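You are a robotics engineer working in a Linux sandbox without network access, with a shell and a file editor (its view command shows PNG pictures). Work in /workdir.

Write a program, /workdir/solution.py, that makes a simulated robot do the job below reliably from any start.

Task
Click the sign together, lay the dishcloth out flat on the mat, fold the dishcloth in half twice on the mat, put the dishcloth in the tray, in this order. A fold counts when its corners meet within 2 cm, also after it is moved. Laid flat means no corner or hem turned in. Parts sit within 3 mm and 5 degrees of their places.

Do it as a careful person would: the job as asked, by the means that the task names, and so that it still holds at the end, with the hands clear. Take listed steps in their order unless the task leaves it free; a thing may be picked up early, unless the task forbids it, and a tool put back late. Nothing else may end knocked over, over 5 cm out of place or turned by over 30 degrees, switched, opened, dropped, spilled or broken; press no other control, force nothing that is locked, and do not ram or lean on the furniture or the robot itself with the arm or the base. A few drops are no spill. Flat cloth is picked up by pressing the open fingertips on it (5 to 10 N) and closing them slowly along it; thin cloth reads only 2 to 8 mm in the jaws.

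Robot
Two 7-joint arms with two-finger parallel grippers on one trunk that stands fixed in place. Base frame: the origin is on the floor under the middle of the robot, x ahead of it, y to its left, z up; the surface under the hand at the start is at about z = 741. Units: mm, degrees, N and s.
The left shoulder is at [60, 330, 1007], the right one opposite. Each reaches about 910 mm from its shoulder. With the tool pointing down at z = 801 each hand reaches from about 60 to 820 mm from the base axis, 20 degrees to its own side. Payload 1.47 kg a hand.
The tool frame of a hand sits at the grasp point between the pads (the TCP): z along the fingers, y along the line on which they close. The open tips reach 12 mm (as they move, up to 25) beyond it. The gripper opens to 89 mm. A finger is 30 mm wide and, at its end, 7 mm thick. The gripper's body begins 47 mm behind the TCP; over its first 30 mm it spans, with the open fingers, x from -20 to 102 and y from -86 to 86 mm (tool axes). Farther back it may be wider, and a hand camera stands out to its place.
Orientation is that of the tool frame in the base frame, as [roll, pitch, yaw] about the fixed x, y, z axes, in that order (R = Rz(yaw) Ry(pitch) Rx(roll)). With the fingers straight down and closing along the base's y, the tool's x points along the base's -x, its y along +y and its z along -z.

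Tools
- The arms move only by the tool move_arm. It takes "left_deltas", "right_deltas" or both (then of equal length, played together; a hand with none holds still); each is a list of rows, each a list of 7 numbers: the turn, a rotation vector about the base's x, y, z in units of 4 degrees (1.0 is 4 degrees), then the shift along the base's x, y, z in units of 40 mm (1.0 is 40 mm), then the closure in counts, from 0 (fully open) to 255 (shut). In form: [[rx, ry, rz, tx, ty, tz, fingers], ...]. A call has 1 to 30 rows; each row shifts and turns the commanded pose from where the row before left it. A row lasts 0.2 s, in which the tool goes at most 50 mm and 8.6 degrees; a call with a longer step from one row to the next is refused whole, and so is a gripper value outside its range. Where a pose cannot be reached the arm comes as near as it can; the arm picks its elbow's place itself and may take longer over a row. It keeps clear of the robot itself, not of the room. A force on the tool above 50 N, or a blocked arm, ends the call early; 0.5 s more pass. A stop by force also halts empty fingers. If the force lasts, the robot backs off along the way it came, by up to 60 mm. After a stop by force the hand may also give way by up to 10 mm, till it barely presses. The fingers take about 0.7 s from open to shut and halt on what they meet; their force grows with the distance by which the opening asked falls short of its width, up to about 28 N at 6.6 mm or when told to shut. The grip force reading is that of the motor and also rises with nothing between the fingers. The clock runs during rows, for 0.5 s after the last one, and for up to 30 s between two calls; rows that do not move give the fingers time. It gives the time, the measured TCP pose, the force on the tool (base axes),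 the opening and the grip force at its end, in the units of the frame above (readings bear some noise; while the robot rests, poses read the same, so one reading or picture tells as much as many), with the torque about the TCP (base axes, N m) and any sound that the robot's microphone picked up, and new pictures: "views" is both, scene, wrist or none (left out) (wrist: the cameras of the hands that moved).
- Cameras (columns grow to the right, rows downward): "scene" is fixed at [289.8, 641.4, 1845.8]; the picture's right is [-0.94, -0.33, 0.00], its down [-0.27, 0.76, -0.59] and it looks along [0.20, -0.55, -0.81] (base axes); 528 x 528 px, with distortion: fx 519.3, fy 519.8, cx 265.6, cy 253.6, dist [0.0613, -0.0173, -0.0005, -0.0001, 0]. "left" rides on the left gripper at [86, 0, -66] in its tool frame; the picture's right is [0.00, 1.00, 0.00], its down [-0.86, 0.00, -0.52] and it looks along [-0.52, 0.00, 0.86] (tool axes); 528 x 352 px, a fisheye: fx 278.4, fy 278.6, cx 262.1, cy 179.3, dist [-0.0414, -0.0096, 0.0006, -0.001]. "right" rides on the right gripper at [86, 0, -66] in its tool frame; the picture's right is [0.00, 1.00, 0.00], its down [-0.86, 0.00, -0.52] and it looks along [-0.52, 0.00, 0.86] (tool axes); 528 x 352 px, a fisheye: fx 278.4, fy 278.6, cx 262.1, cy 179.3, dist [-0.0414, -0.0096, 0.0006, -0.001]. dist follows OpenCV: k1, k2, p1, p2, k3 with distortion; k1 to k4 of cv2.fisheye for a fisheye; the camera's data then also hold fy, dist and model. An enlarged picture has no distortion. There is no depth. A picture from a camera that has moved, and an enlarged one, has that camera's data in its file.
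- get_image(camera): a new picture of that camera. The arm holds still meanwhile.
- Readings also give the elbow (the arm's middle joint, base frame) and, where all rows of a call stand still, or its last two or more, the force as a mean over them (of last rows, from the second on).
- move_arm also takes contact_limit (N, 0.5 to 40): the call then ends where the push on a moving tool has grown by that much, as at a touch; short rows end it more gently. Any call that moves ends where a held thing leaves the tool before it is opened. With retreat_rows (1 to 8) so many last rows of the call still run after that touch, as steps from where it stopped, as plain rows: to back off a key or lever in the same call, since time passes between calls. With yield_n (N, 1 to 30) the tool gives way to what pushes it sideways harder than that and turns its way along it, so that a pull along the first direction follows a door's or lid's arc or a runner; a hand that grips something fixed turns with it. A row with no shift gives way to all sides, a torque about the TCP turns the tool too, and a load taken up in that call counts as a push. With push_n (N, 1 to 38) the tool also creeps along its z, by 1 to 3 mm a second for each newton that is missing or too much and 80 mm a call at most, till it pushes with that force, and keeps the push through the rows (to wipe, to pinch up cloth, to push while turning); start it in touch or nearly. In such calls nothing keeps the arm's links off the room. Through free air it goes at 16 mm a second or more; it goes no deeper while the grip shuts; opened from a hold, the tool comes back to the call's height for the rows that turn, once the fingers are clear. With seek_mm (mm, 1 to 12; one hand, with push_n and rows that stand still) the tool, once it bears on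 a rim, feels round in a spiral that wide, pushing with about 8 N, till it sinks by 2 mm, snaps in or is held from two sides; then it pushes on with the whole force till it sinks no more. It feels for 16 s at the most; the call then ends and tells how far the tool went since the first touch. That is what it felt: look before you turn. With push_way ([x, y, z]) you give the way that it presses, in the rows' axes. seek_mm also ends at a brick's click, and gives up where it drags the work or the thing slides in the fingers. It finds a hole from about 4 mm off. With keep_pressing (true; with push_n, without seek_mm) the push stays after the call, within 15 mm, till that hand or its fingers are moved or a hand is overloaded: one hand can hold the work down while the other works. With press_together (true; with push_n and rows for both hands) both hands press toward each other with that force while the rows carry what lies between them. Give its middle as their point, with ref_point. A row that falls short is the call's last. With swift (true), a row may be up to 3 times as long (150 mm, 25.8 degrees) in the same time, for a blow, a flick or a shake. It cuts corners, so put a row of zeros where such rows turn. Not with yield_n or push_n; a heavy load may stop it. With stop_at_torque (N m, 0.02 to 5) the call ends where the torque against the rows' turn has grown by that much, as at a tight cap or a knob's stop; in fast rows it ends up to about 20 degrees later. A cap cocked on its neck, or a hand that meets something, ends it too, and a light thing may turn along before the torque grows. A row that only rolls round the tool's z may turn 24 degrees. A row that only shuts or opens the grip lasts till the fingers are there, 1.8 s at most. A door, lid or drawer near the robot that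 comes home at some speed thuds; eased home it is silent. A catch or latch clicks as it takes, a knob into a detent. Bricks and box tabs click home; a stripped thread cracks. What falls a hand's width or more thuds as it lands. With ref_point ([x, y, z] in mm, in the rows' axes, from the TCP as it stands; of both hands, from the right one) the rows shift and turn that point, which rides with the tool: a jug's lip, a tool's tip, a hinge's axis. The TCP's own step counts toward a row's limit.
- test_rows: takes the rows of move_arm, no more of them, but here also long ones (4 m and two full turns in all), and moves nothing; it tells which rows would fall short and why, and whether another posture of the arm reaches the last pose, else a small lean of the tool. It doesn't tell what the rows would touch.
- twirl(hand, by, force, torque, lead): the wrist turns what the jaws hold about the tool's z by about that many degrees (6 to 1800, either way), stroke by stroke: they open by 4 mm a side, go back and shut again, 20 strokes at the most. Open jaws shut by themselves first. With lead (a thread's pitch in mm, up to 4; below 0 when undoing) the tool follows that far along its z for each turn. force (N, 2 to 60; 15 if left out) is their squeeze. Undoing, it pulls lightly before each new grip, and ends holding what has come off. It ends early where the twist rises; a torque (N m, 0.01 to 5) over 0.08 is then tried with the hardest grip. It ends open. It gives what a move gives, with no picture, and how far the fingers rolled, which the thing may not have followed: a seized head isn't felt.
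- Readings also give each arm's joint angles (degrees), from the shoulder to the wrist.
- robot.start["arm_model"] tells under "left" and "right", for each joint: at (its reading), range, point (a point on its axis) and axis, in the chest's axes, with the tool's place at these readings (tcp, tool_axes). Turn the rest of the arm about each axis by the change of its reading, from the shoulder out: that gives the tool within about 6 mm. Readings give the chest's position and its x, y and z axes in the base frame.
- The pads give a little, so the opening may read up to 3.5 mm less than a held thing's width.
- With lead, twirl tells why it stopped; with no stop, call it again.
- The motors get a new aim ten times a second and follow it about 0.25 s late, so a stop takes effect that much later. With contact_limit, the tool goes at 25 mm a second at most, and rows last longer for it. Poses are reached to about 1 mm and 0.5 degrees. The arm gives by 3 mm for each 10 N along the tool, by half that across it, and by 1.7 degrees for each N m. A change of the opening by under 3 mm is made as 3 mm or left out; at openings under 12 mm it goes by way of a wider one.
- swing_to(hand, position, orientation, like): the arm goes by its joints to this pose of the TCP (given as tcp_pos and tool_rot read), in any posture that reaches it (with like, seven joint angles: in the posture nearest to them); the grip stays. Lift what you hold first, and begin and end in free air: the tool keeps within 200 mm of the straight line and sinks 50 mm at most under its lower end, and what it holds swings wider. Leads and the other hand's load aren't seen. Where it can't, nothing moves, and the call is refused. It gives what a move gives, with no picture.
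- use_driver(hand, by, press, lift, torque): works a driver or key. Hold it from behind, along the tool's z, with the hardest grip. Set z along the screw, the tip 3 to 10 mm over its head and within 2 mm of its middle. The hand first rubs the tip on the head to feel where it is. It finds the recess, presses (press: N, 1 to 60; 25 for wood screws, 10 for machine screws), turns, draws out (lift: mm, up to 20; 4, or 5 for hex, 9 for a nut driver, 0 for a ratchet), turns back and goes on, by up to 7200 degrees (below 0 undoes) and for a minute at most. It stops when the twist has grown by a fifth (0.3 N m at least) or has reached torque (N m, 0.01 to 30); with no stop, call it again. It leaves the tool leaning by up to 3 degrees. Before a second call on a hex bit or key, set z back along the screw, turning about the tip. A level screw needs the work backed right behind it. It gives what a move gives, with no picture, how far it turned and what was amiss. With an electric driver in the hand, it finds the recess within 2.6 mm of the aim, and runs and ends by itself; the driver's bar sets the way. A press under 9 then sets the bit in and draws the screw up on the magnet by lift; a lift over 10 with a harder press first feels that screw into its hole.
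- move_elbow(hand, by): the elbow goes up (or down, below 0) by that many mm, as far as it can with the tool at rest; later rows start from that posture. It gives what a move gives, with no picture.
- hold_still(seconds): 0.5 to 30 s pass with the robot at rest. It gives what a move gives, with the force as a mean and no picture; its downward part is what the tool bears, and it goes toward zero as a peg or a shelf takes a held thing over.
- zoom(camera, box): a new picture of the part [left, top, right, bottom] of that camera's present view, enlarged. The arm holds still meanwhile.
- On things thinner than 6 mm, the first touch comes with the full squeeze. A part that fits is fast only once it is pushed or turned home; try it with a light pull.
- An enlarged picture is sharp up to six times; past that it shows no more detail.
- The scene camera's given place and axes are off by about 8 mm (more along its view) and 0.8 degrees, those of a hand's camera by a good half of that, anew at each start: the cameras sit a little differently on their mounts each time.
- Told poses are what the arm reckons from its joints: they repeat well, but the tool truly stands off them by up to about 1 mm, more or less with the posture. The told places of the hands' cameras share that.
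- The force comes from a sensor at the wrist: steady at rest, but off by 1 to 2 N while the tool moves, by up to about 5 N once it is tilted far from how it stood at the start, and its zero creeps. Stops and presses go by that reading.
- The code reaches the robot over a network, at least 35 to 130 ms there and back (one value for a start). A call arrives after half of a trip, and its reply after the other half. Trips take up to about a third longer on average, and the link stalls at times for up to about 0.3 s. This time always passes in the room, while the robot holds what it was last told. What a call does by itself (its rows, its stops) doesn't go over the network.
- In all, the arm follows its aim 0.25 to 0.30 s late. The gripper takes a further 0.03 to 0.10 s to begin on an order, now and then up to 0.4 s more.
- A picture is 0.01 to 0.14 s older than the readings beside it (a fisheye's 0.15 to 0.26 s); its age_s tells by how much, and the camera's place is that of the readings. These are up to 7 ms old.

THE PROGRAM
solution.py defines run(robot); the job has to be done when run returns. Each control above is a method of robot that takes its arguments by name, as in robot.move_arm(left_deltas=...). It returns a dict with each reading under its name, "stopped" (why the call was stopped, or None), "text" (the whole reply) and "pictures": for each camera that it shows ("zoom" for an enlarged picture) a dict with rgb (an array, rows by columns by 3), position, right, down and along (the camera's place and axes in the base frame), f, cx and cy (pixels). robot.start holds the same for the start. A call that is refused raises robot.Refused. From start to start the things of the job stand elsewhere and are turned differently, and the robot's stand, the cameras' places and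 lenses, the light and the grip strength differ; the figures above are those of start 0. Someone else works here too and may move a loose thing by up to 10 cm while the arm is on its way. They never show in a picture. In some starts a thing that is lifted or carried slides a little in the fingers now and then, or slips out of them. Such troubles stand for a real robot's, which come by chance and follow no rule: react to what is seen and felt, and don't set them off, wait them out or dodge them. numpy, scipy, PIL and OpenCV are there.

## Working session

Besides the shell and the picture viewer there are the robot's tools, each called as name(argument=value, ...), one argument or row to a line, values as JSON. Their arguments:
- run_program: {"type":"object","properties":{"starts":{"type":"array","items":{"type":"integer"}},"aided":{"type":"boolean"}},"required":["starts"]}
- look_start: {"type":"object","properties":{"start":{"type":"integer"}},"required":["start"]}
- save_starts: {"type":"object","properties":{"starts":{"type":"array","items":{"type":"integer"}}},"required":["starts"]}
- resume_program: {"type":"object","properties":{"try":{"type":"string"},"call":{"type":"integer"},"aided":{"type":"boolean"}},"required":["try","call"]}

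Start 0 reads:
time: 0.0
left_tcp_pos: [445.0, 674.7, 1034.5]
left_tool_rot: [179.9, 0.2, -179.9]
left_ft_force: [0.0, 0.0, 0.0]
left_wrist_torque: [0.0, 0.0, 0.0]
left_gripper_width: 89.0
left_finger_force: 0.0
left_joint angles: [-28.9, 7.4, -14.0, 97.2, 2.0, 75.4, 136.9]
left_elbow: [131.1, 384.0, 1291.0]
right_tcp_pos: [416.3, -201.8, 1078.7]
right_tool_rot: [-180.0, 0.1, 180.0]
right_ft_force: [0.0, 0.0, 0.0]
right_wrist_torque: [0.0, 0.0, 0.0]
right_gripper_width: 89.0
right_finger_force: 0.1
right_joint angles: [80.3, -31.2, -45.7, 117.1, -21.9, 86.1, -139.3]
right_elbow: [77.0, -455.0, 1277.0]
chest position: [0.1, 0.0, 1006.8]
chest axes: [[1.0, -0.0002, 0.0], [0.0002, 1.0, 0.0], [0.0, 0.0, 1.0]]
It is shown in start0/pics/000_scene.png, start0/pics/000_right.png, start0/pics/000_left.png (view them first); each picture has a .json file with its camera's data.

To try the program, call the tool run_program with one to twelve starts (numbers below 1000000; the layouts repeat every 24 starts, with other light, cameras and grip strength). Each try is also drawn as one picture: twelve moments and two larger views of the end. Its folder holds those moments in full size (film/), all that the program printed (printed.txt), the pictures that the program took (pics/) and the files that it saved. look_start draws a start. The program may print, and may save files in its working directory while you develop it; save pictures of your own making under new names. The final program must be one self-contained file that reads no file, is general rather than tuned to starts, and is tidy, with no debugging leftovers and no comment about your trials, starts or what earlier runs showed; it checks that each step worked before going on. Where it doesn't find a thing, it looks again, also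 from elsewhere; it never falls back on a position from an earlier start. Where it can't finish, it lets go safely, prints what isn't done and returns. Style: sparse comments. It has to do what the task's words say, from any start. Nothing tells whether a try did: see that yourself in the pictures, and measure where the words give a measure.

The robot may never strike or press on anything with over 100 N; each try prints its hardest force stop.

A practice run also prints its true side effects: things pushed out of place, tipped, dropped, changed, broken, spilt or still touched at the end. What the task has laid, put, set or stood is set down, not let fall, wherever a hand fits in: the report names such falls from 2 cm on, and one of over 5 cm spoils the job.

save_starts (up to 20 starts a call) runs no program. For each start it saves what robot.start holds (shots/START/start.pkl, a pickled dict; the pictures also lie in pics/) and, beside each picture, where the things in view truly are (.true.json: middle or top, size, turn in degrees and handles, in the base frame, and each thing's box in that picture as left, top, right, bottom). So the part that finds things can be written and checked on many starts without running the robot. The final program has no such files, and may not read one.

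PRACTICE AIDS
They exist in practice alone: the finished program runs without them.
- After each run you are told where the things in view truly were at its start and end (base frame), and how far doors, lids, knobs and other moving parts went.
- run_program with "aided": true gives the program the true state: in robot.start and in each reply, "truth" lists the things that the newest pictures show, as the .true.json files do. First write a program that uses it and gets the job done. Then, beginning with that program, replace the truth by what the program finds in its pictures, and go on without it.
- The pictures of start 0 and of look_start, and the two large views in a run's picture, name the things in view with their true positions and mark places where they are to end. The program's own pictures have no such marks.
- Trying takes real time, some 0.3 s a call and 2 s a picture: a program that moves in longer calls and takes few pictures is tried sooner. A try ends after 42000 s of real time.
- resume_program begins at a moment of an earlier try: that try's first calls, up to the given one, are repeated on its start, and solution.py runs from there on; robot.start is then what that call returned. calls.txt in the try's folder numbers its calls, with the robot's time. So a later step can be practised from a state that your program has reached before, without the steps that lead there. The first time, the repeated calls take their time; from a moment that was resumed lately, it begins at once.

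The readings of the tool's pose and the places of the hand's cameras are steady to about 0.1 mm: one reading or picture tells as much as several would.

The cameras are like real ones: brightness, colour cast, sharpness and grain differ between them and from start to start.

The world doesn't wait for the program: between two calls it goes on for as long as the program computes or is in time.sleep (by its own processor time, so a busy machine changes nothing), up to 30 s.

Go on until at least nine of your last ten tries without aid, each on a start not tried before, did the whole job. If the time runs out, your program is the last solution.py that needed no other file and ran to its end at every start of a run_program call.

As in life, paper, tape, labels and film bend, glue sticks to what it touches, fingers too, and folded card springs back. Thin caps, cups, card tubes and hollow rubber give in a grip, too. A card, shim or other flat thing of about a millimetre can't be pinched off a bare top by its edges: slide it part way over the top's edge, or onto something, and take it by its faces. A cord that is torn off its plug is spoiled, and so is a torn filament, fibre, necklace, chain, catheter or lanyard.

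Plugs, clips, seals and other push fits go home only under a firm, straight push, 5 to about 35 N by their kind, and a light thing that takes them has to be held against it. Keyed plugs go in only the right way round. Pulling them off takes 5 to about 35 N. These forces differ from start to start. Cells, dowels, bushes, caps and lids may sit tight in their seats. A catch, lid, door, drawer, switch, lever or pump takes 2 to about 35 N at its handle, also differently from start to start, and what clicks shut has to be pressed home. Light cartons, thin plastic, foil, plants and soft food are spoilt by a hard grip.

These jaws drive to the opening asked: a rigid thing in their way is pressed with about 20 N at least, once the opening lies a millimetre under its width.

```bash
cd /workdir; ls -laR . | head -50; cat start0/pics/*.json; nproc; free -g; python3 -c "import cv2, numpy, scipy; print(cv2.__version__, numpy.__version__, scipy.__version__)"; python3 --version
```

```text
.:
total 16
drwxr-xr-x  4 agent agent 4096 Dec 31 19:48 .
drwxr-xr-x 22 root  root  4096 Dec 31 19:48 ..
drwxr-xr-x  2 agent agent 4096 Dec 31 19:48 pics
drwxr-xr-x  3 agent agent 4096 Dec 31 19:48 start0

./pics:
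total 8
drwxr-xr-x 2 agent agent 4096 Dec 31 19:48 .
drwxr-xr-x 4 agent agent 4096 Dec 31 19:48 ..

./start0:
total 12
drwxr-xr-x 3 agent agent 4096 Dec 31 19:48 .
drwxr-xr-x 4 agent agent 4096 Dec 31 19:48 ..
drwxr-xr-x 2 agent agent 4096 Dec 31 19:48 pics

./start0/pics:
total 988
drwxr-xr-x 2 agent agent   4096 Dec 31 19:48 .
drwxr-xr-x 3 agent agent   4096 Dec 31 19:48 ..
-rw-r--r-- 1 agent agent    268 Jan  1  1970 000_left.json
-rw-r--r-- 1 agent agent 284280 Jan  1  1970 000_left.png
-rw-r--r-- 1 agent agent    269 Jan  1  1970 000_right.json
-rw-r--r-- 1 agent agent 271271 Jan  1  1970 000_right.png
-rw-r--r-- 1 agent agent    277 Jan  1  1970 000_scene.json
-rw-r--r-- 1 agent agent 427625 Jan  1  1970 000_scene.png
{"position": [358.1, 674.3, 1099.3], "right": [-0.0029, 1.0, 0.001], "down": [0.8552, 0.002, 0.5184], "along": [0.5184, 0.0024, -0.8552], "f": 278.4, "cx": 262.1, "cy": 179.3, "fy": 278.6, "dist": [-0.0414, -0.0096, 0.0006, -0.001], "model": "fisheye", "age_s": 0.195}{"position": [330.3, -201.8, 1144.7], "right": [-0.0, 1.0, 0.0008], "down": [0.8563, -0.0004, 0.5166], "along": [0.5166, 0.0007, -0.8563], "f": 278.4, "cx": 262.1, "cy": 179.3, "fy": 278.6, "dist": [-0.0414, -0.0096, 0.0006, -0.001], "model": "fisheye", "age_s": 0.192}{"position": [289.8, 641.4, 1845.8], "right": [-0.9426, -0.3339, 0.0], "down": [-0.2702, 0.7628, -0.5875], "along": [0.1962, -0.5538, -0.8092], "f": 519.3, "cx": 265.6, "cy": 253.6, "fy": 519.8, "dist": [0.0613, -0.0173, -0.0005, -0.0001, 0], "model": "radial", "age_s": 0.043}2
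               total        used        free      shared  buff/cache   available
Mem:               3           0           3           0           0           3
Swap:              0           0           0
4.12.0 2.3.5 1.16.1
Python 3.13.15
```

View /workdir/start0/pics/000_scene.png

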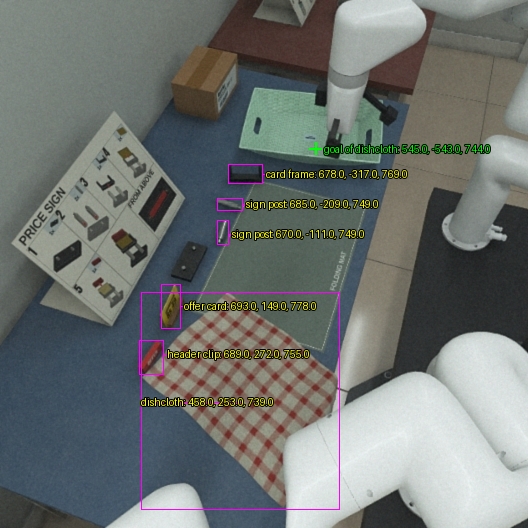

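View /workdir/start0/pics/000_right.png

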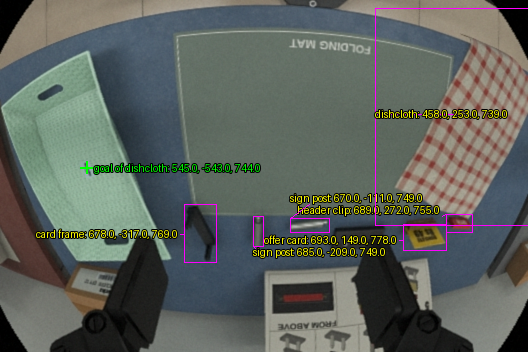

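View /workdir/start0/pics/000_left.png

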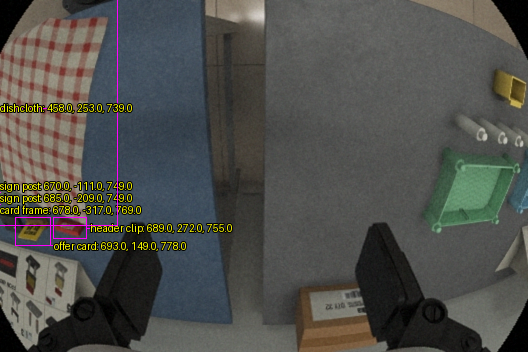

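save_starts(
  starts=[0,1,2,3,4,5,6,7,8,9,10,11,12,13,14,15,16,17,18,19],
)

```text
shots/0: start.pkl, pics/000_scene.true.json, pics/000_right.true.json, pics/000_left.true.json
shots/1: start.pkl, pics/000_scene.true.json, pics/000_right.true.json, pics/000_left.true.json
shots/2: start.pkl, pics/000_scene.true.json, pics/000_right.true.json, pics/000_left.true.json
shots/3: start.pkl, pics/000_scene.true.json, pics/000_right.true.json, pics/000_left.true.json
shots/4: start.pkl, pics/000_scene.true.json, pics/000_right.true.json, pics/000_left.true.json
shots/5: start.pkl, pics/000_scene.true.json, pics/000_right.true.json, pics/000_left.true.json
shots/6: start.pkl, pics/000_scene.true.json, pics/000_right.true.json, pics/000_left.true.json
shots/7: start.pkl, pics/000_scene.true.json, pics/000_right.true.json, pics/000_left.true.json
shots/8: start.pkl, pics/000_scene.true.json, pics/000_right.true.json, pics/000_left.true.json
shots/9: start.pkl, pics/000_scene.true.json, pics/000_right.true.json, pics/000_left.true.json
shots/10: start.pkl, pics/000_scene.true.json, pics/000_right.true.json, pics/000_left.true.json
shots/11: start.pkl, pics/000_scene.true.json, pics/000_right.true.json, pics/000_left.true.json
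shots/12: start.pkl, pics/000_scene.true.json, pics/000_right.true.json, pics/000_left.true.json
shots/13: start.pkl, pics/000_scene.true.json, pics/000_right.true.json, pics/000_left.true.json
shots/14: start.pkl, pics/000_scene.true.json, pics/000_right.true.json, pics/000_left.true.json
shots/15: start.pkl, pics/000_scene.true.json, pics/000_right.true.json, pics/000_left.true.json
shots/16: start.pkl, pics/000_scene.true.json, pics/000_right.true.json, pics/000_left.true.json
shots/17: start.pkl, pics/000_scene.true.json, pics/000_right.true.json, pics/000_left.true.json
shots/18: start.pkl, pics/000_scene.true.json, pics/000_right.true.json, pics/000_left.true.json
shots/19: start.pkl, pics/000_scene.true.json, pics/000_right.true.json, pics/000_left.true.json
```

save_starts(
  starts=[20,21,22,23],
)

```text
shots/20: start.pkl, pics/000_scene.true.json, pics/000_right.true.json, pics/000_left.true.json
shots/21: start.pkl, pics/000_scene.true.json, pics/000_right.true.json, pics/000_left.true.json
shots/22: start.pkl, pics/000_scene.true.json, pics/000_right.true.json, pics/000_left.true.json
shots/23: start.pkl, pics/000_scene.true.json, pics/000_right.true.json, pics/000_left.true.json
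```

```bash
cd /workdir; cat shots/0/pics/000_scene.true.json; echo; python3 -c "
import pickle
s=pickle.load(open('shots/0/start.pkl','rb'))
for k,v in s.items():
    if k=='pictures':
        for c,p in v.items(): print(c,{a:(b if a!='rgb' else b.shape) for a,b in p.items()})
    else: print(k,':',v)
"
mkdir -p tmp; python3 -c "
from PIL import Image
for j in range(4):
    im=Image.new('RGB',(528*3,528*2))
    for i in range(6):
        im.paste(Image.open(f'shots/{j*6+i}/pics/000_scene.png'),(528*(i%3),528*(i//3)))
    im.save(f'tmp/scenes{j}.png')
"
```

```text
{"time_s": 0.0, "things": [{"name": "card frame", "centre": [678.0, -317.0, 769.0], "size": [94.0, 20.0, 56.0], "yaw": -164.0, "tilt": 1, "foot_top_z": [740.0, 797.0], "box": [228, 164, 262, 183]}, {"name": "offer card", "centre": [693.0, 149.0, 778.0], "size": [84.0, 2.0, 60.0], "yaw": -87.0, "tilt": 4, "foot_top_z": [748.0, 808.0], "box": [161, 284, 180, 328]}, {"name": "header clip", "centre": [689.0, 272.0, 755.0], "size": [70.0, 12.0, 30.0], "yaw": 82.0, "tilt": 0, "foot_top_z": [740.0, 770.0], "box": [139, 340, 163, 374]}, {"name": "sign post", "centre": [685.0, -209.0, 749.0], "size": [18.0, 18.0, 71.0], "yaw": 176.0, "tilt": 90, "foot_top_z": [740.0, 758.0], "box": [217, 198, 242, 210]}, {"name": "sign post", "centre": [670.0, -111.0, 749.0], "size": [18.0, 18.0, 71.0], "yaw": 98.0, "tilt": 90, "foot_top_z": [740.0, 758.0], "box": [217, 220, 228, 244]}, {"name": "dishcloth", "centre": [458.0, 253.0, 739.0], "corners": [[691.0, 315.0, 741.0], [316.0, 462.0, 741.0], [277.0, 180.0, 719.0], [592.0, 52.0, 742.0]], "top_z": 744.0, "own_corners": [[316.0, 462.0, 741.0], [273.0, 199.0, 674.0], [592.0, 52.0, 742.0], [691.0, 315.0, 741.0]], "lies_open": 1.0, "box": [141, 292, 339, 509]}, {"name": "mat", "top":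 [490.0, -100.0, 741.0], "size": [460.0, 330.0], "yaw": -90.0}, {"name": "show tray", "top": [545.0, -543.0, 744.0], "size": [177.0, 264.0], "yaw": -80.0}]}
stopped : None
text : time: 0.0
left_tcp_pos: [445.0, 674.7, 1034.5]
left_tool_rot: [179.9, 0.2, -179.9]
left_ft_force: [0.0, 0.0, 0.0]
left_wrist_torque: [0.0, 0.0, 0.0]
left_gripper_width: 89.0
left_finger_force: 0.0
left_joint angles: [-28.9, 7.4, -14.0, 97.2, 2.0, 75.4, 136.9]
left_elbow: [131.1, 384.0, 1291.0]
right_tcp_pos: [416.3, -201.8, 1078.7]
right_tool_rot: [-180.0, 0.1, 180.0]
right_ft_force: [0.0, 0.0, 0.0]
right_wrist_torque: [0.0, 0.0, 0.0]
right_gripper_width: 89.0
right_finger_force: 0.1
right_joint angles: [80.3, -31.2, -45.7, 117.1, -21.9, 86.1, -139.3]
right_elbow: [77.0, -455.0, 1277.0]
chest position: [0.1, 0.0, 1006.8]
chest axes: [[1.0, -0.0002, 0.0], [0.0002, 1.0, 0.0], [0.0, 0.0, 1.0]]
time : 0.0
left_tcp_pos : [445.0, 674.7, 1034.5]
left_tool_rot : [179.9, 0.2, -179.9]
left_ft_force : [0.0, 0.0, 0.0]
left_wrist_torque : [0.0, 0.0, 0.0]
left_gripper_width : 89.0
left_finger_force : 0.0
left_joint angles : [-28.9, 7.4, -14.0, 97.2, 2.0, 75.4, 136.9]
left_elbow : [131.1, 384.0, 1291.0]
right_tcp_pos : [416.3, -201.8, 1078.7]
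right_tool_rot : [-180.0, 0.1, 180.0]
right_ft_force : [0.0, 0.0, 0.0]
right_wrist_torque : [0.0, 0.0, 0.0]
right_gripper_width : 89.0
right_finger_force : 0.1
right_joint angles : [80.3, -31.2, -45.7, 117.1, -21.9, 86.1, -139.3]
right_elbow : [77.0, -455.0, 1277.0]
chest position : [0.1, 0.0, 1006.8]
chest axes : [[1.0, -0.0002, 0.0], [0.0002, 1.0, 0.0], [0.0, 0.0, 1.0]]
scene {'position': array([ 289.8,  641.4, 1845.8]), 'right': array([-0.9426, -0.3339,  0.    ]), 'down': array([-0.2702,  0.7628, -0.5875]), 'along': array([ 0.1962, -0.5538, -0.8092]), 'f': 519.3, 'cx': 265.6, 'cy': 253.6, 'fy': 519.8, 'dist': array([ 0.0613, -0.0173, -0.0005, -0.0001,  0.    ]), 'model': 'radial', 'age_s': 0.043, 'rgb': (528, 528, 3)}
right {'position': array([ 330.3, -201.8, 1144.7]), 'right': array([-0.e+00,  1.e+00,  8.e-04]), 'down': array([ 8.563e-01, -4.000e-04,  5.166e-01]), 'along': array([ 5.166e-01,  7.000e-04, -8.563e-01]), 'f': 278.4, 'cx': 262.1, 'cy': 179.3, 'fy': 278.6, 'dist': array([-0.0414, -0.0096,  0.0006, -0.001 ]), 'model': 'fisheye', 'age_s': 0.192, 'rgb': (352, 528, 3)}
left {'position': array([ 358.1,  674.3, 1099.3]), 'right': array([-0.0029,  1.    ,  0.001 ]), 'down': array([0.8552, 0.002 , 0.5184]), 'along': array([ 0.5184,  0.0024, -0.8552]), 'f': 278.4, 'cx': 262.1, 'cy': 179.3, 'fy': 278.6, 'dist': array([-0.0414, -0.0096,  0.0006, -0.001 ]), 'model': 'fisheye', 'age_s': 0.195, 'rgb': (352, 528, 3)}
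arm_model : {'left': {'at': [-28.9, 7.44, -14.02, 97.18, 1.95, 75.42, 136.86], 'range': [[-175.0, 175.0], [-116.0, 118.0], [-175.0, 175.0], [-3.0, 181.0], [-175.0, 175.0], [-95.0, 178.0], [-175.0, 175.0]], 'point': [[60.0, 330.0, 0.0], [60.0, 330.0, 0.0], [93.2, 348.3, 290.5], [131.3, 383.9, 283.9], [388.6, 622.6, 273.8], [388.6, 622.6, 273.8], [444.2, 674.9, 177.1]], 'axis': [[0.0, 0.0, -1.0], [-0.4833, 0.8755, 0.0], [-0.1134, -0.0626, -0.9916], [-0.6792, 0.7333, 0.0314], [-0.7053, -0.6639, 0.2486], [-0.6857, 0.7279, -0.0016], [-0.0034, -0.0011, 1.0]], 'slides': [False, False, False, False, False, False, False], 'tcp': [444.8, 675.0, 27.3], 'tool_axes': [[-1.0, -0.0027, -0.0034], [-0.0028, 1.0, 0.001], [0.0034, 0.0011, -1.0]]}, 'right': {'at': [80.35, -31.2, -45.71, 117.06, -21.85, 86.1, -139.35], 'range': [[-175.0, 175.0], [-116.0, 118.0], [-175.0, 175.0], [-3.0, 181.0], [-175.0, 175.0], [-95.0, 178.0], [-175.0, 175.0]], 'point': [[60.0, -330.0, 0.0], [60.0, -330.0, 0.0], [34.5, -479.6, 250.6], [76.8, -455.0, 269.6], [358.6, -251.2, 318.5], [358.6, -251.2, 318.5], [416.4, -201.6, 221.6]], 'axis': [[0.0, 0.0, 1.0], [-0.9858, 0.1677, 0.0], [-0.0869, -0.5107, 0.8553], [-0.5858, 0.7206, 0.3708], [0.7571, 0.6499, -0.0669], [-0.6514, 0.7588, -0.0006], [0.0013, 0.0003, -1.0]], 'slides': [False, False, False, False, False, False, False], 'tcp': [416.6, -201.6, 71.8], 'tool_axes': [[-1.0, 0.0001, -0.0013], [0.0001, 1.0, 0.0003], [0.0013, 0.0003, -1.0]]}}
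```

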